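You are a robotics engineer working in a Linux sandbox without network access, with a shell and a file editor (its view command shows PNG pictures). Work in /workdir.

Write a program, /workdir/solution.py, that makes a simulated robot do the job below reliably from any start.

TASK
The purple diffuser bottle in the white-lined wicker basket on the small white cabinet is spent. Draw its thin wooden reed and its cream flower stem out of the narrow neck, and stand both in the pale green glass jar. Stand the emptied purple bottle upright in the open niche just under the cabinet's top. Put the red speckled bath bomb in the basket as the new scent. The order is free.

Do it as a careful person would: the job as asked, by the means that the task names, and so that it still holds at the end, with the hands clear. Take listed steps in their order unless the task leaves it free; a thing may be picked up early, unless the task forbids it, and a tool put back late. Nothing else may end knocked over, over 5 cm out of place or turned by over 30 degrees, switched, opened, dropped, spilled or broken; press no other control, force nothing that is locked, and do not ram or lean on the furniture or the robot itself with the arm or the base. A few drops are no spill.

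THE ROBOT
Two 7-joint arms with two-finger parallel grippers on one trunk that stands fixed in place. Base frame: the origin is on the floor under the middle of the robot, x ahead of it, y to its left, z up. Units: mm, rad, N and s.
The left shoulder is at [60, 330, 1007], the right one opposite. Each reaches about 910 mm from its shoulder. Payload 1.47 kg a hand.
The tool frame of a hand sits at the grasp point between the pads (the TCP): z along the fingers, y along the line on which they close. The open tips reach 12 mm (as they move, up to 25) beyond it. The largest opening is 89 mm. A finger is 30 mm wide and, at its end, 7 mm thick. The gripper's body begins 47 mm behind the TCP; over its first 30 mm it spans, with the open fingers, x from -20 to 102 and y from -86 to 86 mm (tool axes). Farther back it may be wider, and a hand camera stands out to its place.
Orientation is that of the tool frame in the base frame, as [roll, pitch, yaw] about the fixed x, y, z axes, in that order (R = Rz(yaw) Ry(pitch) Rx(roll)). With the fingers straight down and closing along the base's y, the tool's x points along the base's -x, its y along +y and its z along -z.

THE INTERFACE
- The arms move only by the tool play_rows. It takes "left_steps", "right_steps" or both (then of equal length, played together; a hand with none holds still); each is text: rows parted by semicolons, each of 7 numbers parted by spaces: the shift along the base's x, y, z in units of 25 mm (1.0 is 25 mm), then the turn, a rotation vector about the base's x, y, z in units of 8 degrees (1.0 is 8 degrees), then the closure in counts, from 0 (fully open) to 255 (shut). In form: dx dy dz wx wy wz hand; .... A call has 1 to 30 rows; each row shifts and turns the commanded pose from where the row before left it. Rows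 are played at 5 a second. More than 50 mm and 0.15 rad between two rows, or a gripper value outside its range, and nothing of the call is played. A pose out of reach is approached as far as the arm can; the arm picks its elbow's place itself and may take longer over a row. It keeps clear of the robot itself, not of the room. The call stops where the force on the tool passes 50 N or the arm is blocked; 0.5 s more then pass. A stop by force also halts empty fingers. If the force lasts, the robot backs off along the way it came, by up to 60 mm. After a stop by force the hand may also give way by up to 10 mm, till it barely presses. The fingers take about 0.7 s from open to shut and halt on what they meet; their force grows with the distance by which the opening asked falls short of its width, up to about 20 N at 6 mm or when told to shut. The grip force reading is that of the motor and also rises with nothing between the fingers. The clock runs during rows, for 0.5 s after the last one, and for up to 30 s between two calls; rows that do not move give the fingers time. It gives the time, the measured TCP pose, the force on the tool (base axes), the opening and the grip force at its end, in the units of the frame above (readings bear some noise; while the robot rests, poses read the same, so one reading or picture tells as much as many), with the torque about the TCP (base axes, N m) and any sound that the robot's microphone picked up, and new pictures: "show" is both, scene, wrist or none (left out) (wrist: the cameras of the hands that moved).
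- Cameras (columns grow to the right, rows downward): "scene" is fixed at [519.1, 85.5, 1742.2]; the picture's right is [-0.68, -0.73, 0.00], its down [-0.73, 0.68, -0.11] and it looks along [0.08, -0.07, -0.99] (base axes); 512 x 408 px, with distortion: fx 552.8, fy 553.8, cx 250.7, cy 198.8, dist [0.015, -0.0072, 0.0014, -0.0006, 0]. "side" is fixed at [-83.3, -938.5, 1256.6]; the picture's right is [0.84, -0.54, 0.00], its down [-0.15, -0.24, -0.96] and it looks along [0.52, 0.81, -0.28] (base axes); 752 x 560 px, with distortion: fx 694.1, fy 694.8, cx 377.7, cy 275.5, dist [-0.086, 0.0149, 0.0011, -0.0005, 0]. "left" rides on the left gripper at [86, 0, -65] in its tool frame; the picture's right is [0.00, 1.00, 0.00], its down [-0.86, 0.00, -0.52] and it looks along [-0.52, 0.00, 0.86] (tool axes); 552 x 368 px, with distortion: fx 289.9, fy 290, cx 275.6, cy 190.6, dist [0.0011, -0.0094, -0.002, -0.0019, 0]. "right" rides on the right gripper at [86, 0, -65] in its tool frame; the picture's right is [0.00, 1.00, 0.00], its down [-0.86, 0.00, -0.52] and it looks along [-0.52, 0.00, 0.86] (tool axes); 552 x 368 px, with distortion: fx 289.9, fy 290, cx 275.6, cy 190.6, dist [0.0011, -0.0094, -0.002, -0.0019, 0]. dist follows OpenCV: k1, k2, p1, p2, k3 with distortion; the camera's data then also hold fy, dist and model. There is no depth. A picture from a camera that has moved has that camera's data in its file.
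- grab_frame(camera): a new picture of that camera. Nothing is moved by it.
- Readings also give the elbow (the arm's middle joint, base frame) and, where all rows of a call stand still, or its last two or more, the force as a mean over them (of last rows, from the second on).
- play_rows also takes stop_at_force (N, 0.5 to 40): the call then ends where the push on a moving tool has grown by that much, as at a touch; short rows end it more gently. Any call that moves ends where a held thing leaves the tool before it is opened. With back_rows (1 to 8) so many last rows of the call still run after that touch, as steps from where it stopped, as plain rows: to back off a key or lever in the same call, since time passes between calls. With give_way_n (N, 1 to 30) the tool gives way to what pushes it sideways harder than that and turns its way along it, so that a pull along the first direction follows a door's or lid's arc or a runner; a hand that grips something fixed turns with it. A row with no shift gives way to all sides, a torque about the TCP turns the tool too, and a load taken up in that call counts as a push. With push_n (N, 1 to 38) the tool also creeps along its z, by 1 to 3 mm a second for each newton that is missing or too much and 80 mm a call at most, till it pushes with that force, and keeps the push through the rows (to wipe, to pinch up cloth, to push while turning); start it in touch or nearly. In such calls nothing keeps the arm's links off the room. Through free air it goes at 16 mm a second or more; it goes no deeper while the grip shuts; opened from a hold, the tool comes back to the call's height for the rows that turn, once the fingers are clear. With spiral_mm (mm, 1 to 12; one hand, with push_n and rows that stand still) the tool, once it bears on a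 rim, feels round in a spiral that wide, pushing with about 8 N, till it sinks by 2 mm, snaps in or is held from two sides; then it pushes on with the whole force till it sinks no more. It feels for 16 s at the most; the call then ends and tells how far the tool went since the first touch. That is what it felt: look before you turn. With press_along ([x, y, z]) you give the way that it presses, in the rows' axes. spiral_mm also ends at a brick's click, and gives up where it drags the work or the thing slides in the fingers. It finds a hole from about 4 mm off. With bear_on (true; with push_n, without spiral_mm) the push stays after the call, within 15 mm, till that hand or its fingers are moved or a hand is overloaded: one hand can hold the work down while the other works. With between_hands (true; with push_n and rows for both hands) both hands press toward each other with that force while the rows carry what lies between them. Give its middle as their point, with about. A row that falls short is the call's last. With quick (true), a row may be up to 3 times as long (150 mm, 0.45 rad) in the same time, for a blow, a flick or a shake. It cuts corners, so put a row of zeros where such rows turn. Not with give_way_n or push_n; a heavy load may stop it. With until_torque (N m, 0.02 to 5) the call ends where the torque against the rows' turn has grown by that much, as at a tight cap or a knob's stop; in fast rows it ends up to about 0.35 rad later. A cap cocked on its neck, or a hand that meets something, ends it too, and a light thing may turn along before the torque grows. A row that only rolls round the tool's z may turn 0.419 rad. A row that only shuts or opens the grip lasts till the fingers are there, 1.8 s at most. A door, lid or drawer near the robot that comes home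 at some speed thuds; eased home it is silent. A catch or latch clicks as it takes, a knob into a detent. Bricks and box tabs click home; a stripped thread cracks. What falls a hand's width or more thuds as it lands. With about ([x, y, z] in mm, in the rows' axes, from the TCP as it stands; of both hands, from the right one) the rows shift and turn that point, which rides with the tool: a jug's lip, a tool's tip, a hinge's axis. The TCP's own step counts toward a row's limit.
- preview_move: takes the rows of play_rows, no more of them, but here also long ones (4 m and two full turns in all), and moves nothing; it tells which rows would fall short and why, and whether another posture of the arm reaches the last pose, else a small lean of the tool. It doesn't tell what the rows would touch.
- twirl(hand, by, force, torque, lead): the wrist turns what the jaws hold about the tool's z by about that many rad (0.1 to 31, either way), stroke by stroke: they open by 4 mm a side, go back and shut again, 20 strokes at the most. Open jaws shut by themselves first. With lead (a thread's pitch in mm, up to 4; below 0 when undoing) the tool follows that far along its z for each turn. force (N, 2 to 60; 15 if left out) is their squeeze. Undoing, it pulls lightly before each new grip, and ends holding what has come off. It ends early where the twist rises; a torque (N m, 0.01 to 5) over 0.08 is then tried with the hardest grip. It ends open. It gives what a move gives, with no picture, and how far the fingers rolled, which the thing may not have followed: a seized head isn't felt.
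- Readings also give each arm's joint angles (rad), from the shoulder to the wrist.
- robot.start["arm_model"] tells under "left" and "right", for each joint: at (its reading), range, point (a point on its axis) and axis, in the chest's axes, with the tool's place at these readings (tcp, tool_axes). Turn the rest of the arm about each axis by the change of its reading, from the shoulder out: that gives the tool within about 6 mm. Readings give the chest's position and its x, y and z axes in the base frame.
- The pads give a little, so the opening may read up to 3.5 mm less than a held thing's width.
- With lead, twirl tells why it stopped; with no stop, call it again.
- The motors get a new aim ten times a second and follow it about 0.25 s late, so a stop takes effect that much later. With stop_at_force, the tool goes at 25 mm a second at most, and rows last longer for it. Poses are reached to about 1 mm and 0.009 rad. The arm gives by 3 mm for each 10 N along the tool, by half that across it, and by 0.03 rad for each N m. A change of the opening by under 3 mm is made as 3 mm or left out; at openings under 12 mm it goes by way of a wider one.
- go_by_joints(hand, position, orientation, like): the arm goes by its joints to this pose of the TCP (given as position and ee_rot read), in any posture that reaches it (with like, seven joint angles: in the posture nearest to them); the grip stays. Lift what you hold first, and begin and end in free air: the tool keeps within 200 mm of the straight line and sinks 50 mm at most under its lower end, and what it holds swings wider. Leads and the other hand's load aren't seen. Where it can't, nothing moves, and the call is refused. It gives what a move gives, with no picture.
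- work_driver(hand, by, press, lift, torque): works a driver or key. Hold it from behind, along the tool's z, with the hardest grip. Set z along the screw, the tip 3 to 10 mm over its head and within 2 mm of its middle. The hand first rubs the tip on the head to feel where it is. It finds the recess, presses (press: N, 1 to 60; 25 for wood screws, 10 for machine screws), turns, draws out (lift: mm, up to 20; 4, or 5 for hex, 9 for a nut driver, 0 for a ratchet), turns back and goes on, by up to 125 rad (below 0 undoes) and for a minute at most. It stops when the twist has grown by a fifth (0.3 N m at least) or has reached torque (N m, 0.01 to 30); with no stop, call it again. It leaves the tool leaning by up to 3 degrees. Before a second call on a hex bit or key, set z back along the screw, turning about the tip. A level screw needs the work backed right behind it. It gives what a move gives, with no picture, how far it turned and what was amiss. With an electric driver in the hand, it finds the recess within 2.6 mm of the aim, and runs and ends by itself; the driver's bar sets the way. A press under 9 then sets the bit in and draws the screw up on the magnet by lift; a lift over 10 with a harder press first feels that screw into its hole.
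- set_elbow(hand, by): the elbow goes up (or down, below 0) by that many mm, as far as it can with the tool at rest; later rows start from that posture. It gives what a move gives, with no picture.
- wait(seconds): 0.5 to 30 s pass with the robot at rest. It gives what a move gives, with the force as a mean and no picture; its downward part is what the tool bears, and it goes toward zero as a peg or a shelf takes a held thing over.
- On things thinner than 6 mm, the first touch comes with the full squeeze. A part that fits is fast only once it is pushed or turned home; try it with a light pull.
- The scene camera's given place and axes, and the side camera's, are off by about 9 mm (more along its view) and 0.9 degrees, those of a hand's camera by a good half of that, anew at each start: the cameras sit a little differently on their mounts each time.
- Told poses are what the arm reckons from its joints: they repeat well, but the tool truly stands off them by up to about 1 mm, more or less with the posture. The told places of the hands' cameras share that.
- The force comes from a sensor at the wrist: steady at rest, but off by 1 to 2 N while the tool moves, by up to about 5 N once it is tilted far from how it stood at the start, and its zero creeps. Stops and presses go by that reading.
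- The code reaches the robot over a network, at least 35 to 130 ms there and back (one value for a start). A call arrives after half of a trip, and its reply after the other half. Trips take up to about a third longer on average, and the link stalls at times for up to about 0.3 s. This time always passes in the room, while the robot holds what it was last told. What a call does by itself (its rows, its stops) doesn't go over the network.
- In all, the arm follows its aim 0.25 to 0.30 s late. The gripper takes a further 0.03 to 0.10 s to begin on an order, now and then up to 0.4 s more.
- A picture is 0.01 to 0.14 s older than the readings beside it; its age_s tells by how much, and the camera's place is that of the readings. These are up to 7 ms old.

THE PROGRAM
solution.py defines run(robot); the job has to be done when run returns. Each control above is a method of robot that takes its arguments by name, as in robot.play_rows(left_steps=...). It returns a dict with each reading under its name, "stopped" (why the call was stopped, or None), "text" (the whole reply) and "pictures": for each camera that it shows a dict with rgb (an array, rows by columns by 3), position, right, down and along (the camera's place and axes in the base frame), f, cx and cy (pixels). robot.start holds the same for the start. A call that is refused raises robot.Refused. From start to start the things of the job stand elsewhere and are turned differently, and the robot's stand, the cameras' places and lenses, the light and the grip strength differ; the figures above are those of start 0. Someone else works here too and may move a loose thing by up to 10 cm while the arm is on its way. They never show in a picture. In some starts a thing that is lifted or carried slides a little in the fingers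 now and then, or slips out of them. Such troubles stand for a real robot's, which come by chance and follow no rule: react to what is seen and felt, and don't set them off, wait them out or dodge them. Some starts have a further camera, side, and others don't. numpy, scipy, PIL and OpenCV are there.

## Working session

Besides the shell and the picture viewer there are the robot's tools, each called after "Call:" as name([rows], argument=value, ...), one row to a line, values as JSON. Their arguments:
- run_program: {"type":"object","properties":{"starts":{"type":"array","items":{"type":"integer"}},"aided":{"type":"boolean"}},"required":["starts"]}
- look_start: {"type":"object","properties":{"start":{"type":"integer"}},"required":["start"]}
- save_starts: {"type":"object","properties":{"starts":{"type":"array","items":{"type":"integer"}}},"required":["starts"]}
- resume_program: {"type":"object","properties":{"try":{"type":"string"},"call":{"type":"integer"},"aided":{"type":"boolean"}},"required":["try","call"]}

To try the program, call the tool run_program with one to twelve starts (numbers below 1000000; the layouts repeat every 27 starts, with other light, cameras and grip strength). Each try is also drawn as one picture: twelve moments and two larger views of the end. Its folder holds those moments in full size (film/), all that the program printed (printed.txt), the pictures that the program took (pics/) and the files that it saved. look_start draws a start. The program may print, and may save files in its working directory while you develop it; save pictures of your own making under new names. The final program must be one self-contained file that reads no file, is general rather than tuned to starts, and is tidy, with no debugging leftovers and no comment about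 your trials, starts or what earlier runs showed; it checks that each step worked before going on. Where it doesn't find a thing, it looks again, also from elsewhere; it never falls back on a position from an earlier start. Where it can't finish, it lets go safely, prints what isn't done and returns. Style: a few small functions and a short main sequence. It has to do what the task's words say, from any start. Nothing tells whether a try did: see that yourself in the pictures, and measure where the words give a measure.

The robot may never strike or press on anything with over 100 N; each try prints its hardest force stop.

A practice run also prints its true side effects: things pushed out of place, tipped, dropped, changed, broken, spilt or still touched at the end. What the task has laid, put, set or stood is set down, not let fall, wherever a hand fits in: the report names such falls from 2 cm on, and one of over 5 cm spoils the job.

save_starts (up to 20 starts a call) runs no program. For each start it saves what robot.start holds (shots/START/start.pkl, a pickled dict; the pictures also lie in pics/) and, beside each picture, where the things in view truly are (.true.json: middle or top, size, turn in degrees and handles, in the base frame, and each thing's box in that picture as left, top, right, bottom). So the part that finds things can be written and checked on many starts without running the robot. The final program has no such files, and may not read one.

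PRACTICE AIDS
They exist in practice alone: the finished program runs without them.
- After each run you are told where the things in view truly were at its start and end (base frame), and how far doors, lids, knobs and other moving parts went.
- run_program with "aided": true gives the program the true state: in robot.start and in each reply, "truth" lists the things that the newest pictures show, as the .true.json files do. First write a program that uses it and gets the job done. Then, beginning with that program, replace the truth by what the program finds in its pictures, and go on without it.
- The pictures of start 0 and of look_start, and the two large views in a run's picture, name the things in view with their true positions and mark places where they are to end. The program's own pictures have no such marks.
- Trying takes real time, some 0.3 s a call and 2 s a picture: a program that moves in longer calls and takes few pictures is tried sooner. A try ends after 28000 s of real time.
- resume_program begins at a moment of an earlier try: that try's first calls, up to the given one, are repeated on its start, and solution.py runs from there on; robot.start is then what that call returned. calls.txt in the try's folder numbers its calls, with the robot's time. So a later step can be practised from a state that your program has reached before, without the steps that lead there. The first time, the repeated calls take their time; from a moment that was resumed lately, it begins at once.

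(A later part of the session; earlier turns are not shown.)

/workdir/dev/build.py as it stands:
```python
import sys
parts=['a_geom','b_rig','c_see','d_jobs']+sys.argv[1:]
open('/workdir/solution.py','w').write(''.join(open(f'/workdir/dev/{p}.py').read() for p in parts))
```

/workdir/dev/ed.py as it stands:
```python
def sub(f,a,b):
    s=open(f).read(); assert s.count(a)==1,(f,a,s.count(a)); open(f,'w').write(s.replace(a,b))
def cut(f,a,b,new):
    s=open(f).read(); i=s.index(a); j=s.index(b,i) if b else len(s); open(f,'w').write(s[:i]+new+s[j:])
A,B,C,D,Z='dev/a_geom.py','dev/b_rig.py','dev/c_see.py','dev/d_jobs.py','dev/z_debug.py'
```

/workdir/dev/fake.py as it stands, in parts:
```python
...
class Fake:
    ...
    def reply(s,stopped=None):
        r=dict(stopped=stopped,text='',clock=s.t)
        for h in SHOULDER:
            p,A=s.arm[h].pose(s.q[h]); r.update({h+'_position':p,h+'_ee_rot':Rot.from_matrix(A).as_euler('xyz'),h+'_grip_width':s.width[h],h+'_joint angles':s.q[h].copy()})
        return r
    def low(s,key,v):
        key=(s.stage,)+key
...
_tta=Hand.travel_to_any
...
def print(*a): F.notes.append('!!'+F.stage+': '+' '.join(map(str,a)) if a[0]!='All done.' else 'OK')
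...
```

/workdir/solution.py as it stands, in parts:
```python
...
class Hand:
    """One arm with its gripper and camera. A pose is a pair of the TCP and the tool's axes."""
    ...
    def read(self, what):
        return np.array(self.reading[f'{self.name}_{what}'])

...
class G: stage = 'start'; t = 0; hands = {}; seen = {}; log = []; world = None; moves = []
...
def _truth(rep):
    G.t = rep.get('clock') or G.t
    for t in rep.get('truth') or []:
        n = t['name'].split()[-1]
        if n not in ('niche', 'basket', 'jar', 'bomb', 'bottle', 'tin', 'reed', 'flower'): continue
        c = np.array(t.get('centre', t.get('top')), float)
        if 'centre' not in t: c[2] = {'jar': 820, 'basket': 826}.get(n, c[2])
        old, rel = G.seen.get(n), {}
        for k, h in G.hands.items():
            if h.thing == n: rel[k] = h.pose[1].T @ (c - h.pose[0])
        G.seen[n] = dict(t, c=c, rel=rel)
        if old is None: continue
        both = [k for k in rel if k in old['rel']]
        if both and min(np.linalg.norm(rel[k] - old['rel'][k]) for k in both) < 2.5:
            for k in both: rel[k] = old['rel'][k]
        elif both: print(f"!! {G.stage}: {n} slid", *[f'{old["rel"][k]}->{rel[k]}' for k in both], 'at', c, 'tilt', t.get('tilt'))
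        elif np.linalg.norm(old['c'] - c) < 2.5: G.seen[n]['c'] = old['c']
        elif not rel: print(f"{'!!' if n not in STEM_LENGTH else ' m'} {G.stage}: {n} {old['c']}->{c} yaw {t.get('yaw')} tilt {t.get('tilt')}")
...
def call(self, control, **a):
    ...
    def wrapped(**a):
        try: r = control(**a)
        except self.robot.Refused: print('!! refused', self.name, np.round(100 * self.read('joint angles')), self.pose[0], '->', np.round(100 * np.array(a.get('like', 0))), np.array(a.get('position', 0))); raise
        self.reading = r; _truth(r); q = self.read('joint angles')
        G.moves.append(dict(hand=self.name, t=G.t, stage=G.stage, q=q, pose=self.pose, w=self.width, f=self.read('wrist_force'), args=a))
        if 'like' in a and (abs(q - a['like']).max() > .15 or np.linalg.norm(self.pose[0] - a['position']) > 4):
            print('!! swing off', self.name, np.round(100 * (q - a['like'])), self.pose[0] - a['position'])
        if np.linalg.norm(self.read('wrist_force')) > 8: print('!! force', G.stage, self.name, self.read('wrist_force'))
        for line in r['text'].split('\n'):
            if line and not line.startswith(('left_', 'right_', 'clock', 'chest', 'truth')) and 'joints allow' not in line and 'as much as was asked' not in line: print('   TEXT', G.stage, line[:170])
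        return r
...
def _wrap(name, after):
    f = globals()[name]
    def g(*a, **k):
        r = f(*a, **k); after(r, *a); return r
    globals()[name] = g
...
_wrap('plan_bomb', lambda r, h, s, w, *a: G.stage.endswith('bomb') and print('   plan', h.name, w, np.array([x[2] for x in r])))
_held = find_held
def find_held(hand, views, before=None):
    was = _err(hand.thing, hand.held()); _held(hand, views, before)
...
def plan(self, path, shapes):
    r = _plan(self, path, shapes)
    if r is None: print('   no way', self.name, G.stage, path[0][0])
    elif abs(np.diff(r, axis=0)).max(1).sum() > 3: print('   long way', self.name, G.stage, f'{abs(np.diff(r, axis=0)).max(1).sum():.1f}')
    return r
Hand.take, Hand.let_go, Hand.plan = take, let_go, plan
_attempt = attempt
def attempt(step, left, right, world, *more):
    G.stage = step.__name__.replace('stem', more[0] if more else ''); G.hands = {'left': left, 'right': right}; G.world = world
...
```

```bash
cd /workdir; sleep 200; tail -n +19 v/f1.txt | cut -c1-400; tail -n +15 v/f2.txt | cut -c1-400; cat > dev/e1.py <<'EOF'
exec(open('dev/ed.py').read())
sub(Z,"        if n not in ('niche',","        if n == 'jar' and 'centre' not in t and G.seen.get(n, {}).get('tilt'): continue\n        if n not in ('niche',")
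sub(Z,"_held = find_held\n","_wrap('plan_leanings', lambda r, *a: print('   leanings', (r[0][:4, 0] % 360), r[1][:4]))\n_held = find_held\n")
cut(Z,"    elif abs(np.diff(r, axis=0))","    return r\nHand.take","")
sub(Z,"_attempt = attempt\n","""_tta = Hand.travel_to_any
def tta(self, options, shapes):
    q = self.read('joint angles'); i = _tta(self, options, shapes); L = abs(self.read('joint angles') - q).max()
    if L > (2.2 if self.thing else 3.3) or i: print('   route', self.name, self.thing, G.stage, f'option {i} L {L:.1f}')
    return i
Hand.travel_to_any = tta
_attempt = attempt
""")
sub(Z,"abs(q - a['like']).max() > .15","abs(q - a['like']).max() > .4")
EOF
python3 dev/e1.py; python3 dev/build.py z_debug; python3 -c "import ast;ast.parse(open('solution.py').read())"; pkill -f fake.py
```

```text
4 | [690  -5] | 81s t196 c124 p30 rad35 | {183:12 195:12 171:11} | flower az 201 | (reed leans 4) | {97:10 109:10 85:10} | reed az 116 | pickr 7 | placer 4 | [put_bomb r* L2.8] | bomb drop -0 by right | OK
      put_bomb:rhand-basket=2 put_bomb:load-tin=2
5 | [740  45] | 44s t176 c111 p30 rad30 | {189:16 177:15 201:15} | flower az 202 | (reed leans 111) | {139:14 127:13 151:13} | reed az 140 | [put_bottle r* L2.4] | pickr 12 | placer 5 | xput_bomb | [put_bomb r c0.3] | bomb drop -1 by right | OK
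      put_bomb:rhand-basket=3
6 | [740  45] | 58s t196 c125 p31 rad34 | {137:12 149:12 125:12} | flower az 139 | (reed leans -56) | {75:10 87:9 99:9} | reed az 70 | pickr 9 | placer -5 | placel 1 | bomb drop -3 by left | OK
      fetch_bottle:lhand-reed=-7 put_bomb:lhand-reed=0
9 | [740  45] | 59s t215 c137 p31 rad38 | {195:14 183:13 207:12} | flower az 210 | (reed leans -77) | {121:12 109:12 133:12} | reed az 126 | pickr 7 | placer 1 | placel 6 | bomb drop -0 by left | OK
     
10 | [690  95] | 65s t225 c143 p31 rad41 | {201:16 189:15 177:14} | [put_flower l c0.3] | xput_flower | flower az 231 | (reed leans -105) | {151:14 163:14 175:12} | [put_reed l c0.3] | reed az 164 | [put_bottle r* L2.5] | pickr 13 | placer -1 | placel 7 | bomb drop -3 by left | OK
     
17 | [740  45] | 56s t202 c129 p31 rad34 | {191:16 179:15 203:15} | flower az 205 | (reed leans -122) | {141:14 153:13 129:12} | reed az 143 | pickr 8 | placer -1 | placel 7 | bomb drop -3 by left | OK
      put_bomb:lhand-basket=3
18 | [740  45] | 59s t206 c131 p31 rad35 | {175:14 163:14 187:13} | flower az 171 | (reed leans 78) | {113:12 137:12 125:11} | reed az 104 | pickr 14 | placer -6 | placel 3 | bomb drop -1 by left | OK
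      put_bomb:lhand-tin=2
19 | [740  45] | 59s t207 c132 p33 rad37 | {209:12 221:12 197:11} | flower az 205 | (reed leans 153) | !!fetch_reed: the left hand did not arrive: it fell short | {147:12 135:11 123:10} | reed az 138 | pickr 6 | placer -1 | placel 7 | bomb drop -3 by left | OK
      fetch_reed:ltrack-=-54 fetch_reed:llimit-=2 fetch_reed:lsing-=1
21 | [740  -5] | 766s t155 c98 p23 rad24 | {193:16 181:15 205:15} | flower az 204 | (reed leans 38) | {143:14 131:13 155:13} | reed az 152 | xsurvey | !!survey: the right arm finds no way | xback_off | !!back_off: the right arm finds no way | pickr 12 | xfetch_bomb | !!fetch_bomb: the right arm finds no way | !!set_aside: Not done: the bomb is not seen in the basket
     
24 | [740  45] | 51s t207 c132 p31 rad36 | {193:16 205:15 181:14} | flower az 186 | (reed leans -34) | {119:12 107:11 131:11} | reed az 122 | pickr 10 | placer -1 | placel 7 | bomb drop -3 by left | OK
     
25 | [740  -5] | 60s t196 c125 p31 rad32 | {181:14 169:13 157:13} | flower az 167 | (reed leans -180) | {107:12 95:12 119:12} | reed az 95 | pickr 10 | placer -3 | placel 5 | bomb drop -2 by left | OK
      put_bomb:lhand-basket=2
```

Call:
run_program(starts=[130,142,182,215,224,258,286,309,326,362], aided=true)

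```text
start 130: the program ran to its end; ended at 265 s after 170 calls; force stops 0; side effects: none; picture: runs/011_start130/film.png
truly, at the start (base frame, mm): diffuser reed middle [729.0, 133.0, 908.0], turned 25.0 degrees; cutting jar top [614.0, 26.0, 786.0], turned -8.0 degrees; diffuser flower middle [721.0, 130.0, 889.0], turned -20.0 degrees; reed diffuser bottle middle [725.0, 141.0, 841.0], turned -20.0 degrees; side cabinet niche top [690.0, 95.0, 560.0], turned -90.0 degrees; bath bomb middle [758.0, -14.0, 810.0], turned -100.0 degrees; cutting jar middle [614.0, 26.0, 820.0], turned -8.0 degrees
truly, at the end (base frame, mm): diffuser reed middle [603.0, 59.0, 886.0], turned 27.0 degrees; cutting jar top [614.0, 26.0, 786.0], turned -8.0 degrees; diffuser flower middle [590.0, 40.0, 867.0], turned -12.0 degrees; reed diffuser bottle middle [647.0, 77.0, 614.0], turned -54.0 degrees; side cabinet niche top [690.0, 95.0, 560.0], turned -90.0 degrees; bath bomb middle [692.0, 233.0, 816.0], turned -163.0 degrees; wicker basket top [685.0, 181.0, 787.0], turned 0.0 degrees; patterned tin middle [674.0, 192.0, 829.0], turned -12.0 degrees; wicker basket middle [685.0, 181.0, 826.0], turned 3.0 degrees; cutting jar middle [614.0, 26.0, 820.0], turned -8.0 degrees; toothbrush middle [765.0, -281.0, 900.0], turned -59.0 degrees; toothbrush middle [757.0, -319.0, 899.0], turned -23.0 degrees; tongue cleaner middle [777.0, -270.0, 913.0], turned 1.0 degrees; toothbrush middle [775.0, -319.0, 898.0], turned 29.0 degrees; toothbrush holder middle [752.0, -295.0, 849.0], turned 0.0 degrees; basin tap lever middle [700.0, -448.0, 921.0], turned to -0.0 degrees (shut 0.0, open 25.0)
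truly, parts that move: basin tap lever turns from 0 (shut) to 25 (open) degrees: -0 at the start, -0 to -0 on the way, -0 at the end; tap head turns from -40 (shut) to 40 (open) degrees: -0 at the start, -0 to -0 on the way, -0 at the end; side cabinet door turns from 0 (shut) to 105 (open) degrees: 0 at the start, 0 to 0 on the way, 0 at the end

start 142: the program ran to its end; ended at 236 s after 185 calls; force stops 0; side effects: none; picture: runs/011_start142/film.png
truly, at the start (base frame, mm): diffuser reed middle [729.0, 18.0, 908.0], turned 25.0 degrees; cutting jar top [654.0, -100.0, 786.0], turned 76.0 degrees; diffuser flower middle [721.0, 15.0, 889.0], turned -20.0 degrees; reed diffuser bottle middle [725.0, 26.0, 841.0], turned -20.0 degrees; side cabinet niche top [690.0, 45.0, 560.0], turned -90.0 degrees; bath bomb middle [752.0, -91.0, 810.0], turned -165.0 degrees; wicker basket top [685.0, 66.0, 787.0], turned 0.0 degrees; cutting jar middle [654.0, -100.0, 820.0], turned 76.0 degrees
truly, at the end (base frame, mm): diffuser reed middle [628.0, -130.0, 883.0], turned 25.0 degrees; cutting jar top [654.0, -100.0, 786.0], turned 76.0 degrees; diffuser flower middle [631.0, -79.0, 867.0], turned -104.0 degrees; reed diffuser bottle middle [647.0, 32.0, 614.0], turned -60.0 degrees; side cabinet niche top [690.0, 45.0, 560.0], turned -90.0 degrees; bath bomb middle [694.0, 24.0, 815.0], turned 171.0 degrees; wicker basket top [686.0, 66.0, 787.0], turned 0.0 degrees; cutting jar middle [654.0, -100.0, 820.0], turned 76.0 degrees; patterned tin middle [676.0, 81.0, 829.0], turned -12.0 degrees; toothbrush middle [765.0, -331.0, 900.0], turned -59.0 degrees; toothbrush middle [757.0, -369.0, 899.0], turned -23.0 degrees; tongue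 cleaner middle [777.0, -320.0, 913.0], turned 1.0 degrees; wicker basket middle [686.0, 66.0, 826.0], turned 3.0 degrees; toothbrush middle [775.0, -369.0, 898.0], turned 29.0 degrees; toothbrush holder middle [752.0, -345.0, 849.0], turned 0.0 degrees; basin tap lever middle [700.0, -498.0, 921.0], turned to -0.0 degrees (shut 0.0, open 25.0)
truly, parts that move: basin tap lever turns from 0 (shut) to 25 (open) degrees: -0 at the start, -0 to -0 on the way, -0 at the end; tap head turns from -40 (shut) to 40 (open) degrees: -0 at the start, -0 to -0 on the way, -0 at the end; side cabinet door turns from 0 (shut) to 105 (open) degrees: 0 at the start, 0 to 0 on the way, 0 at the end

start 182: the program ran to its end; ended at 244 s after 157 calls; force stops 0; side effects: none; picture: runs/011_start182/film.png
truly, at the start (base frame, mm): diffuser reed middle [779.0, 76.0, 908.0], turned 25.0 degrees; cutting jar top [698.0, -48.0, 786.0], turned -97.0 degrees; diffuser flower middle [771.0, 73.0, 889.0], turned -20.0 degrees; reed diffuser bottle middle [775.0, 84.0, 841.0], turned -20.0 degrees; side cabinet niche top [740.0, 45.0, 560.0], turned -90.0 degrees; bath bomb middle [782.0, -37.0, 810.0], turned -97.0 degrees; wicker basket top [735.0, 124.0, 787.0], turned 0.0 degrees; patterned tin middle [725.0, 139.0, 829.0], turned -12.0 degrees; wicker basket middle [735.0, 124.0, 826.0], turned 3.0 degrees
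truly, at the end (base frame, mm): diffuser reed middle [663.0, -28.0, 883.0], turned 18.0 degrees; cutting jar top [695.0, -49.0, 786.0], turned -96.0 degrees; diffuser flower middle [672.0, -69.0, 866.0], turned -22.0 degrees; reed diffuser bottle middle [691.0, 33.0, 614.0], turned -76.0 degrees; bath bomb middle [750.0, 58.0, 815.0], turned -136.0 degrees; wicker basket top [735.0, 124.0, 787.0], turned 0.0 degrees; patterned tin middle [725.0, 139.0, 829.0], turned -12.0 degrees; wicker basket middle [735.0, 124.0, 826.0], turned 3.0 degrees; cutting jar middle [695.0, -49.0, 820.0], turned -96.0 degrees; toothbrush middle [815.0, -331.0, 900.0], turned -59.0 degrees; toothbrush middle [807.0, -369.0, 899.0], turned -23.0 degrees; tongue cleaner middle [827.0, -320.0, 913.0], turned 1.0 degrees; toothbrush middle [825.0, -369.0, 898.0], turned 29.0 degrees; toothbrush holder middle [802.0, -345.0, 849.0], turned 0.0 degrees
truly, parts that move: basin tap lever turns from 0 (shut) to 25 (open) degrees: -0 at the start, -0 to -0 on the way, -0 at the end; tap head turns from -40 (shut) to 40 (open) degrees: -0 at the start, -0 to -0 on the way, -0 at the end; side cabinet door turns from 0 (shut) to 105 (open) degrees: 0 at the start, 0 to 0 on the way, 0 at the end

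start 215: the program ran to its end; ended at 261 s after 160 calls; force stops 0; side effects: none; picture: runs/011_start215/film.png
truly, at the start (base frame, mm): diffuser reed middle [829.0, 109.0, 908.0], turned 25.0 degrees; cutting jar top [794.0, -111.0, 786.0], turned 68.0 degrees; diffuser flower middle [821.0, 106.0, 889.0], turned -20.0 degrees; reed diffuser bottle middle [825.0, 117.0, 841.0], turned -20.0 degrees; side cabinet niche top [790.0, 45.0, 560.0], turned -90.0 degrees; bath bomb middle [812.0, -8.0, 810.0], turned -85.0 degrees; wicker basket top [785.0, 157.0, 787.0], turned 0.0 degrees
truly, at the end (base frame, mm): diffuser reed middle [757.0, -124.0, 883.0], turned 14.0 degrees; cutting jar top [794.0, -111.0, 786.0], turned 68.0 degrees; diffuser flower middle [822.0, -124.0, 869.0], turned 38.0 degrees; reed diffuser bottle middle [743.0, 38.0, 614.0], turned -80.0 degrees; side cabinet niche top [790.0, 45.0, 560.0], turned -90.0 degrees; bath bomb middle [814.0, 109.0, 816.0], turned 18.0 degrees; wicker basket top [785.0, 157.0, 787.0], turned 0.0 degrees; patterned tin middle [775.0, 172.0, 829.0], turned -12.0 degrees; wicker basket middle [785.0, 157.0, 826.0], turned 3.0 degrees; cutting jar middle [794.0, -111.0, 820.0], turned 68.0 degrees; toothbrush middle [865.0, -331.0, 900.0], turned -59.0 degrees; toothbrush middle [857.0, -369.0, 899.0], turned -23.0 degrees; tongue cleaner middle [877.0, -320.0, 913.0], turned 1.0 degrees; toothbrush middle [875.0, -369.0, 898.0], turned 29.0 degrees; toothbrush holder middle [852.0, -345.0, 849.0], turned 0.0 degrees; basin tap lever middle [800.0, -498.0, 921.0], turned to -0.0 degrees (shut 0.0, open 25.0)
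truly, parts that move: basin tap lever turns from 0 (shut) to 25 (open) degrees: -0 at the start, -0 to -0 on the way, -0 at the end; tap head turns from -40 (shut) to 40 (open) degrees: -0 at the start, -0 to -0 on the way, -0 at the end; side cabinet door turns from 0 (shut) to 105 (open) degrees: 0 at the start, 0 to 0 on the way, 0 at the end

start 224: the program ran to its end; ended at 273 s after 170 calls; force stops 0; side effects: none; picture: runs/011_start224/film.png
truly, at the start (base frame, mm): diffuser reed middle [779.0, 67.0, 908.0], turned 25.0 degrees; cutting jar top [760.0, -162.0, 786.0], turned 6.0 degrees; diffuser flower middle [771.0, 64.0, 889.0], turned -20.0 degrees; reed diffuser bottle middle [775.0, 75.0, 841.0], turned -20.0 degrees; side cabinet niche top [740.0, -5.0, 560.0], turned -90.0 degrees; bath bomb middle [666.0, -69.0, 810.0], turned 162.0 degrees; wicker basket top [735.0, 115.0, 787.0], turned 0.0 degrees
truly, at the end (base frame, mm): diffuser reed middle [777.0, -127.0, 883.0], turned 25.0 degrees; cutting jar top [760.0, -162.0, 786.0], turned 7.0 degrees; diffuser flower middle [734.0, -176.0, 866.0], turned -17.0 degrees; reed diffuser bottle middle [698.0, -16.0, 614.0], turned -77.0 degrees; side cabinet niche top [740.0, -5.0, 560.0], turned -90.0 degrees; bath bomb middle [758.0, 50.0, 816.0], turned -156.0 degrees; wicker basket top [735.0, 115.0, 787.0], turned 0.0 degrees; patterned tin middle [725.0, 130.0, 829.0], turned -12.0 degrees; wicker basket middle [735.0, 115.0, 826.0], turned 3.0 degrees; toothbrush middle [815.0, -381.0, 900.0], turned -59.0 degrees; toothbrush middle [807.0, -419.0, 899.0], turned -23.0 degrees; tongue cleaner middle [827.0, -370.0, 913.0], turned 1.0 degrees;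 cutting jar middle [760.0, -162.0, 820.0], turned 7.0 degrees; toothbrush middle [825.0, -419.0, 898.0], turned 29.0 degrees; toothbrush holder middle [802.0, -395.0, 849.0], turned 0.0 degrees; basin tap lever middle [750.0, -548.0, 921.0], turned to -0.0 degrees (shut 0.0, open 25.0)
truly, parts that move: basin tap lever turns from 0 (shut) to 25 (open) degrees: -0 at the start, -0 to -0 on the way, -0 at the end; tap head turns from -40 (shut) to 40 (open) degrees: -0 at the start, -0 to -0 on the way, -0 at the end; side cabinet door turns from 0 (shut) to 105 (open) degrees: 0 at the start, 0 to 0 on the way, 0 at the end

start 258: the program ran to its end; ended at 447 s after 217 calls; force stops 0; side effects: reed diffuser was dropped, not set down; reed diffuser bottle was let fall 5 cm into its place; picture: runs/011_start258/film.png
truly, at the start (base frame, mm): diffuser reed middle [629.0, 67.0, 908.0], turned 25.0 degrees; cutting jar top [527.0, -52.0, 786.0], turned 23.0 degrees; diffuser flower middle [621.0, 64.0, 889.0], turned -20.0 degrees; reed diffuser bottle middle [625.0, 75.0, 841.0], turned -20.0 degrees; bath bomb middle [640.0, -70.0, 810.0], turned 0.0 degrees; wicker basket top [585.0, 115.0, 787.0], turned 0.0 degrees; cutting jar middle [527.0, -52.0, 820.0], turned 23.0 degrees; patterned tin middle [575.0, 130.0, 829.0], turned -12.0 degrees; wicker basket middle [585.0, 115.0, 826.0], turned 3.0 degrees; toothbrush middle [665.0, -281.0, 900.0], turned -59.0 degrees; tongue cleaner middle [677.0, -270.0, 913.0], turned 1.0 degrees; toothbrush middle [657.0, -319.0, 899.0], turned -23.0 degrees; toothbrush middle [675.0, -319.0, 898.0], turned 29.0 degrees
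truly, at the end (base frame, mm): diffuser reed middle [542.0, -94.0, 888.0], turned -8.0 degrees; cutting jar top [527.0, -52.0, 786.0], turned 23.0 degrees; diffuser flower middle [502.0, -69.0, 865.0], turned -50.0 degrees; reed diffuser bottle middle [521.0, 97.0, 841.0], turned -18.0 degrees; bath bomb middle [607.0, 75.0, 815.0], turned 115.0 degrees; wicker basket top [576.0, 115.0, 787.0], turned -1.0 degrees; cutting jar middle [527.0, -52.0, 820.0], turned 23.0 degrees; patterned tin middle [567.0, 139.0, 829.0], turned -35.0 degrees; toothbrush middle [665.0, -281.0, 900.0], turned -59.0 degrees; tongue cleaner middle [677.0, -270.0, 913.0], turned 1.0 degrees; toothbrush middle [657.0, -319.0, 899.0], turned -23.0 degrees; toothbrush middle [675.0, -319.0, 897.0], turned 29.0 degrees; wicker basket middle [576.0, 115.0, 826.0], turned 2.0 degrees; toothbrush holder middle [652.0, -295.0, 849.0], turned 0.0 degrees; basin tap lever middle [600.0, -448.0, 921.0], turned to -0.0 degrees (shut 0.0, open 25.0); empty toothpaste tube middle [672.0, -375.0, 875.0], turned -90.0 degrees
truly, parts that move: basin tap lever turns from 0 (shut) to 25 (open) degrees: -0 at the start, -0 to -0 on the way, -0 at the end; tap head turns from -40 (shut) to 40 (open) degrees: -0 at the start, -0 to -0 on the way, -0 at the end; soap pump slides from 0 (shut) to 11 (open) mm: -0 at the start, -0 to -0 on the way, -0 at the end; pop-up plug slides from 0 (shut) to 11 (open) mm: -0 at the start, -0 to -0 on the way, -0 at the end; side cabinet door turns from 0 (shut) to 105 (open) degrees: 0 at the start, 0 to 0 on the way, 0 at the end

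start 286: the program ran to its end; ended at 242 s after 162 calls; force stops 0; side effects: none; picture: runs/011_start286/film.png
truly, at the start (base frame, mm): diffuser reed middle [829.0, 90.0, 908.0], turned 25.0 degrees; cutting jar top [750.0, -13.0, 786.0], turned -85.0 degrees; diffuser flower middle [821.0, 87.0, 889.0], turned -20.0 degrees; reed diffuser bottle middle [825.0, 98.0, 841.0], turned -20.0 degrees; side cabinet niche top [790.0, 45.0, 560.0], turned -90.0 degrees; bath bomb middle [812.0, -112.0, 810.0], turned 60.0 degrees; wicker basket top [785.0, 138.0, 787.0], turned 0.0 degrees
truly, at the end (base frame, mm): diffuser reed middle [740.0, 25.0, 883.0], turned -6.0 degrees; cutting jar top [762.0, -8.0, 786.0], turned -86.0 degrees; diffuser flower middle [732.0, -7.0, 866.0], turned -46.0 degrees; reed diffuser bottle middle [751.0, 34.0, 614.0], turned -50.0 degrees; side cabinet niche top [790.0, 45.0, 560.0], turned -90.0 degrees; bath bomb middle [817.0, 115.0, 815.0], turned 179.0 degrees; wicker basket top [785.0, 138.0, 787.0], turned 0.0 degrees; patterned tin middle [776.0, 155.0, 829.0], turned 2.0 degrees; wicker basket middle [785.0, 138.0, 826.0], turned 3.0 degrees; toothbrush middle [865.0, -331.0, 900.0], turned -59.0 degrees; toothbrush middle [857.0, -369.0, 899.0], turned -23.0 degrees; tongue cleaner middle [877.0, -320.0, 913.0], turned 1.0 degrees; cutting jar middle [762.0, -8.0, 820.0], turned -86.0 degrees; toothbrush middle [875.0, -369.0, 898.0], turned 29.0 degrees; toothbrush holder middle [852.0, -345.0, 849.0], turned 0.0 degrees; basin tap lever middle [800.0, -498.0, 921.0], turned to -0.0 degrees (shut 0.0, open 25.0)
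truly, parts that move: basin tap lever turns from 0 (shut) to 25 (open) degrees: -0 at the start, -0 to -0 on the way, -0 at the end; side cabinet door turns from 0 (shut) to 105 (open) degrees: 0 at the start, 0 to 0 on the way, 0 at the end; far basin cupboard door turns from 0 (shut) to 100 (open) degrees: 0 at the start, 0 to 0 on the way, 0 at the end; tap head turns from -40 (shut) to 40 (open) degrees: -0 at the start, -0 to -0 on the way, -0 at the end

start 309: the program ran to its end; ended at 243 s after 155 calls; force stops 0; side effects: none; picture: runs/011_start309/film.png
truly, at the start (base frame, mm): diffuser reed middle [779.0, 74.0, 908.0], turned 25.0 degrees; cutting jar top [673.0, -47.0, 786.0], turned -134.0 degrees; diffuser flower middle [771.0, 71.0, 889.0], turned -20.0 degrees; reed diffuser bottle middle [775.0, 82.0, 841.0], turned -20.0 degrees; side cabinet niche top [740.0, 45.0, 560.0], turned -90.0 degrees; bath bomb middle [800.0, -51.0, 810.0], turned 94.0 degrees; wicker basket top [735.0, 122.0, 787.0], turned 0.0 degrees
truly, at the end (base frame, mm): diffuser reed middle [646.0, -19.0, 883.0], turned 34.0 degrees; cutting jar top [673.0, -47.0, 786.0], turned -133.0 degrees; diffuser flower middle [644.0, -55.0, 866.0], turned -42.0 degrees; reed diffuser bottle middle [696.0, 34.0, 614.0], turned -76.0 degrees; side cabinet niche top [740.0, 45.0, 560.0], turned -90.0 degrees; bath bomb middle [762.0, 61.0, 816.0], turned -40.0 degrees; wicker basket top [735.0, 122.0, 787.0], turned 0.0 degrees; patterned tin middle [725.0, 137.0, 829.0], turned -12.0 degrees; cutting jar middle [673.0, -47.0, 820.0], turned -133.0 degrees; wicker basket middle [735.0, 122.0, 826.0], turned 3.0 degrees; toothbrush middle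 [815.0, -331.0, 900.0], turned -59.0 degrees; toothbrush middle [807.0, -369.0, 899.0], turned -23.0 degrees; tongue cleaner middle [827.0, -320.0, 913.0], turned 1.0 degrees; toothbrush middle [825.0, -369.0, 898.0], turned 29.0 degrees; toothbrush holder middle [802.0, -345.0, 849.0], turned 0.0 degrees; basin tap lever middle [750.0, -498.0, 921.0], turned to -0.0 degrees (shut 0.0, open 25.0)
truly, parts that move: basin tap lever turns from 0 (shut) to 25 (open) degrees: -0 at the start, -0 to -0 on the way, -0 at the end; side cabinet door turns from 0 (shut) to 105 (open) degrees: 0 at the start, 0 to 0 on the way, 0 at the end; tap head turns from -40 (shut) to 40 (open) degrees: -0 at the start, -0 to -0 on the way, -0 at the end

start 326: the program ran to its end; ended at 251 s after 164 calls; force stops 0; side effects: none; picture: runs/011_start326/film.png
truly, at the start (base frame, mm): diffuser reed middle [829.0, 75.0, 908.0], turned 25.0 degrees; cutting jar top [722.0, -87.0, 786.0], turned 81.0 degrees; diffuser flower middle [821.0, 72.0, 889.0], turned -20.0 degrees; reed diffuser bottle middle [825.0, 83.0, 841.0], turned -20.0 degrees; side cabinet niche top [790.0, 45.0, 560.0], turned -90.0 degrees; bath bomb middle [806.0, -109.0, 810.0], turned 4.0 degrees; wicker basket top [785.0, 123.0, 787.0], turned 0.0 degrees
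truly, at the end (base frame, mm): diffuser reed middle [713.0, -49.0, 883.0], turned 8.0 degrees; cutting jar top [722.0, -87.0, 786.0], turned 81.0 degrees; diffuser flower middle [691.0, -92.0, 865.0], turned -73.0 degrees; reed diffuser bottle middle [748.0, 34.0, 614.0], turned -77.0 degrees; side cabinet niche top [790.0, 45.0, 560.0], turned -90.0 degrees; bath bomb middle [811.0, 88.0, 815.0], turned 153.0 degrees; wicker basket top [785.0, 123.0, 787.0], turned 0.0 degrees; cutting jar middle [722.0, -87.0, 820.0], turned 81.0 degrees; patterned tin middle [775.0, 138.0, 829.0], turned -11.0 degrees; wicker basket middle [785.0, 123.0, 826.0], turned 3.0 degrees; toothbrush middle [865.0, -331.0, 900.0], turned -59.0 degrees; toothbrush middle [857.0, -369.0, 899.0], turned -23.0 degrees; tongue cleaner middle [877.0, -320.0, 913.0], turned 1.0 degrees; toothbrush middle [875.0, -369.0, 898.0], turned 29.0 degrees; toothbrush holder middle [852.0, -345.0, 849.0], turned 0.0 degrees; basin tap lever middle [800.0, -498.0, 921.0], turned to -0.0 degrees (shut 0.0, open 25.0)
truly, parts that move: basin tap lever turns from 0 (shut) to 25 (open) degrees: -0 at the start, -0 to -0 on the way, -0 at the end; tap head turns from -40 (shut) to 40 (open) degrees: -0 at the start, -0 to -0 on the way, -0 at the end; side cabinet door turns from 0 (shut) to 105 (open) degrees: 0 at the start, 0 to 0 on the way, 0 at the end; far basin cupboard door turns from 0 (shut) to 100 (open) degrees: 0 at the start, 0 to 0 on the way, 0 at the end

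start 362: the program ran to its end; ended at 260 s after 164 calls; force stops 0; side effects: none; picture: runs/011_start362/film.png
truly, at the start (base frame, mm): diffuser reed middle [729.0, -32.0, 908.0], turned 25.0 degrees; cutting jar top [662.0, -172.0, 786.0], turned 179.0 degrees; diffuser flower middle [721.0, -35.0, 889.0], turned -20.0 degrees; reed diffuser bottle middle [725.0, -24.0, 841.0], turned -20.0 degrees; side cabinet niche top [690.0, -5.0, 560.0], turned -90.0 degrees; bath bomb middle [740.0, -169.0, 810.0], turned 0.0 degrees; wicker basket top [685.0, 16.0, 787.0], turned 0.0 degrees; patterned tin middle [675.0, 31.0, 829.0], turned -12.0 degrees
truly, at the end (base frame, mm): diffuser reed middle [652.0, -134.0, 883.0], turned 45.0 degrees; cutting jar top [662.0, -172.0, 786.0], turned 179.0 degrees; diffuser flower middle [637.0, -156.0, 866.0], turned -73.0 degrees; reed diffuser bottle middle [650.0, -11.0, 614.0], turned -67.0 degrees; bath bomb middle [693.0, -26.0, 815.0], turned 84.0 degrees; wicker basket top [685.0, 16.0, 787.0], turned 0.0 degrees; cutting jar middle [662.0, -172.0, 820.0], turned 179.0 degrees; patterned tin middle [675.0, 31.0, 829.0], turned -12.0 degrees; toothbrush middle [765.0, -381.0, 900.0], turned -59.0 degrees; tongue cleaner middle [777.0, -370.0, 913.0], turned 1.0 degrees; toothbrush middle [757.0, -419.0, 899.0], turned -23.0 degrees; wicker basket middle [685.0, 16.0, 826.0], turned 3.0 degrees; toothbrush middle [775.0, -419.0, 898.0], turned 29.0 degrees; toothbrush holder middle [752.0, -395.0, 849.0], turned 0.0 degrees; basin tap lever middle [700.0, -548.0, 921.0], turned to -0.0 degrees (shut 0.0, open 25.0)
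truly, parts that move: basin tap lever turns from 0 (shut) to 25 (open) degrees: -0 at the start, -0 to -0 on the way, -0 at the end; tap head turns from -40 (shut) to 40 (open) degrees: -0 at the start, -0 to -0 on the way, -0 at the end; pop-up plug slides from 0 (shut) to 11 (open) mm: -0 at the start, -0 to -0 on the way, -0 at the end; side cabinet door turns from 0 (shut) to 105 (open) degrees: 0 at the start, 0 to 0 on the way, 0 at the end
```

```bash
cd /workdir; ls runs | tail -30; cut -c1-190 runs/011_start258/trace.txt | grep -E '!!|plan|let go|route|way|done' | head -80
```

```text
003_start0
004_start23
005_start0
006_start0
007_start15
007_start23
008_start1
008_start15
008_start2
008_start23
008_start4
008_start5
009_start27
009_start50
010_start111
010_start146
010_start39
010_start61
010_start76
010_start77
011_start130
011_start142
011_start182
011_start215
011_start224
011_start258
011_start286
011_start309
011_start326
011_start362
t45 !! put_flower: flower slid [-30.  -1.  61.]->[-38.  -1.  62.] at [ 523.  -54. 1001.] tilt 5
t45    route left flower put_flower option 3 L 0.2
t55    let go left flower foot [539. -44. 788.] [ 0 -1 -2] F [-0. -0.  1.]
t83    no way left put_reed [ 519.  -57. 1116.]
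t83    no way left put_reed [ 521.  -51. 1116.]
t83    no way left put_reed [ 521.  -51. 1116.]
t83    no way left put_reed [ 521.  -51. 1116.]
t83    no way left put_reed [ 521.  -51. 1116.]
t101    route left reed put_reed option 6 L 1.2
t110    let go left reed foot [532. -70. 788.] [ 0  0 -2] F [ 0. -1.  1.]
t154    let go left bottle foot [ 501.   -2. 1020.] [-2  0  0] F [-0. -0. -1.]
t178 !! put_bottle: bottle slid [19. -1. -3.]->[16.  0. -2.] at [415. 107. 755.] tilt 21
t178 !! refused right [  24.   82.   86.  220. -221.  112.  268.] [407. 109. 741.] -> [  76.  101.   33.  208. -238.  131.  287.] [424.  81. 638.]
t180 !! TROUBLE put_bottle the right hand did not arrive: it fell short
t198 !! refused right [ -19.  -51.   63.  266. -141.   -4.  180.] [445. -95. 979.] -> [ -39.  -77.   41.  253. -177.  -56.  198.] [ 429. -128. 1123.]
t200 !! refused right [  58.  -79.  -20.  274. -113.   10.  112.] [ 429. -127. 1123.] -> [ -60. -104.   20.  239. -215. -109.  218.] [ 326. -191. 1185.]
t203 !! refused right [  97. -140.  -18.  274.  -76.   90.   66.] [ 325. -192. 1186.] -> [ -58.  -78.   47.  245. -187.  -72.  197.] [ 430. -149. 1120.]
t226 !! refused right [  47.   80.   58.  232. -227.  140.  231.] [430.  22. 714.] -> [  32.  123.   70.  212. -265.  157.  258.] [424.  81. 638.]
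t227 !! TROUBLE put_bottle the right hand did not arrive: it fell short
t227 !! refused right [  50.   99.   55.  219. -244.  143.  256.] [425.  60. 664.] -> [  56.   85.   76.  248. -218.  163.  265.] [309.  35. 714.]
t238 !! TROUBLE back_off the right hand did not arrive: it fell short
t253 !! refused right [  92.  -62.   30.  248. -113.  122.  137.] [ 348.  -73. 1143.] -> [ 112. -121.   -2.  247.  -73.  108.   80.] [ 290. -149. 1260.]
t275 !! refused right [  53.   77.   54.  231. -230.  144.  234.] [438.  39. 736.] -> [  34.  122.   69.  212. -263.  155.  260.] [424.  81. 638.]
t277 !! TROUBLE put_bottle the right hand did not arrive: it fell short
t296    route right bottle back_off option 0 L 2.2
t296    no way right put_bottle [424.  81. 638.]
t296 !! TROUBLE put_bottle the right arm finds no way
t296 the right arm finds no way
t321 !! set_aside: bottle slid [16.  0. -2.]->[13.  0. -3.] at [ 406.  -57. 1149.] tilt 7
t322 !! set_aside: bottle slid [13.  0. -3.]->[ 9. -1. -2.] at [ 395.   30. 1131.] tilt 7
t324 !! set_aside: bottle slid [ 9. -1. -2.]->[ 6. -0. -1.] at [ 428.  107. 1056.] tilt 6
t326 !! set_aside: bottle slid [ 6. -0. -1.]->[33. -1.  3.] at [541. 109. 909.] tilt 20
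t326 !! set_aside: basket [585. 115. 826.]->[583. 113. 826.] yaw 3.0 tilt 0
t326 !! swing off right [ 5.  6. -7.  0. -9.  3.  4.] [-6. 14. 31.]
t326 !! TROUBLE set_aside the right arm was stopped: stopped (right hand): the held thing left the tool; the commanded pose is now the measured one
t353 !! set_aside: bottle slid [33. -1.  3.]->[26.  0.  4.] at [ 361.    3. 1248.] tilt 21
t355 !! set_aside: bottle slid [26.  0.  4.]->[23.  0.  4.] at [ 411.  119. 1130.] tilt 11
t360 !! set_aside: bottle slid [23.  0.  4.]->[29. -1.  5.] at [545. 114. 901.] tilt 26
t360 !! set_aside: tin [575. 130. 829.]->[569. 131. 829.] yaw -36.0 tilt 0
t360 !! swing off right [-1.  6. -2. -1. -4.  1.  2.] [ 3.  8. 27.]
t360 !! force set_aside right [-2.  6. 38.]
t361    let go right bottle foot [535. 109. 839.] [-11  -7  -7] F [ 0. -1.  0.]
t362 !! set_aside: bottle [547. 113. 900.]->[520.  97. 841.] yaw -18.0 tilt 1
t362 !! set_aside: tin [569. 131. 829.]->[567. 138. 829.] yaw -39.0 tilt 0
t362 !! set_aside: basket [583. 113. 826.]->[577. 115. 826.] yaw 1.0 tilt 0
t366    plan right 70 [ 1. -3. -5. -5.]
t366 !! refused right [-144.  -84.  207.  250.  -17. -108.   88.] [477.  56. 902.] -> [ -96.  -51.  168.  295.  -15. -112.   66.] [384. -22. 947.]
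t391 !! fetch_bomb: jar [527. -52. 820.]->[527. -55. 821.] yaw 25.0 tilt 4
t393 !! fetch_bomb: jar [527. -55. 821.]->[530. -69. 827.] yaw 23.0 tilt 23
t397 !! fetch_bomb: jar [530. -69. 827.]->[527. -52. 820.] yaw 23.0 tilt 0
t397    plan right 66 [6. 4. 1. 0.]
t426    let go right bomb foot [594.  72. 821.] [ 2 -2  3] F [ 0. -0. -0.]
t427 !! put_bomb: bomb [592.  74. 818.]->[599.  69. 818.] yaw 115.0 tilt 16
t429 !! put_bomb: bomb [599.  69. 818.]->[607.  75. 815.] yaw 115.0 tilt 0
t446 Not done: the bottle is not seen in the niche
```

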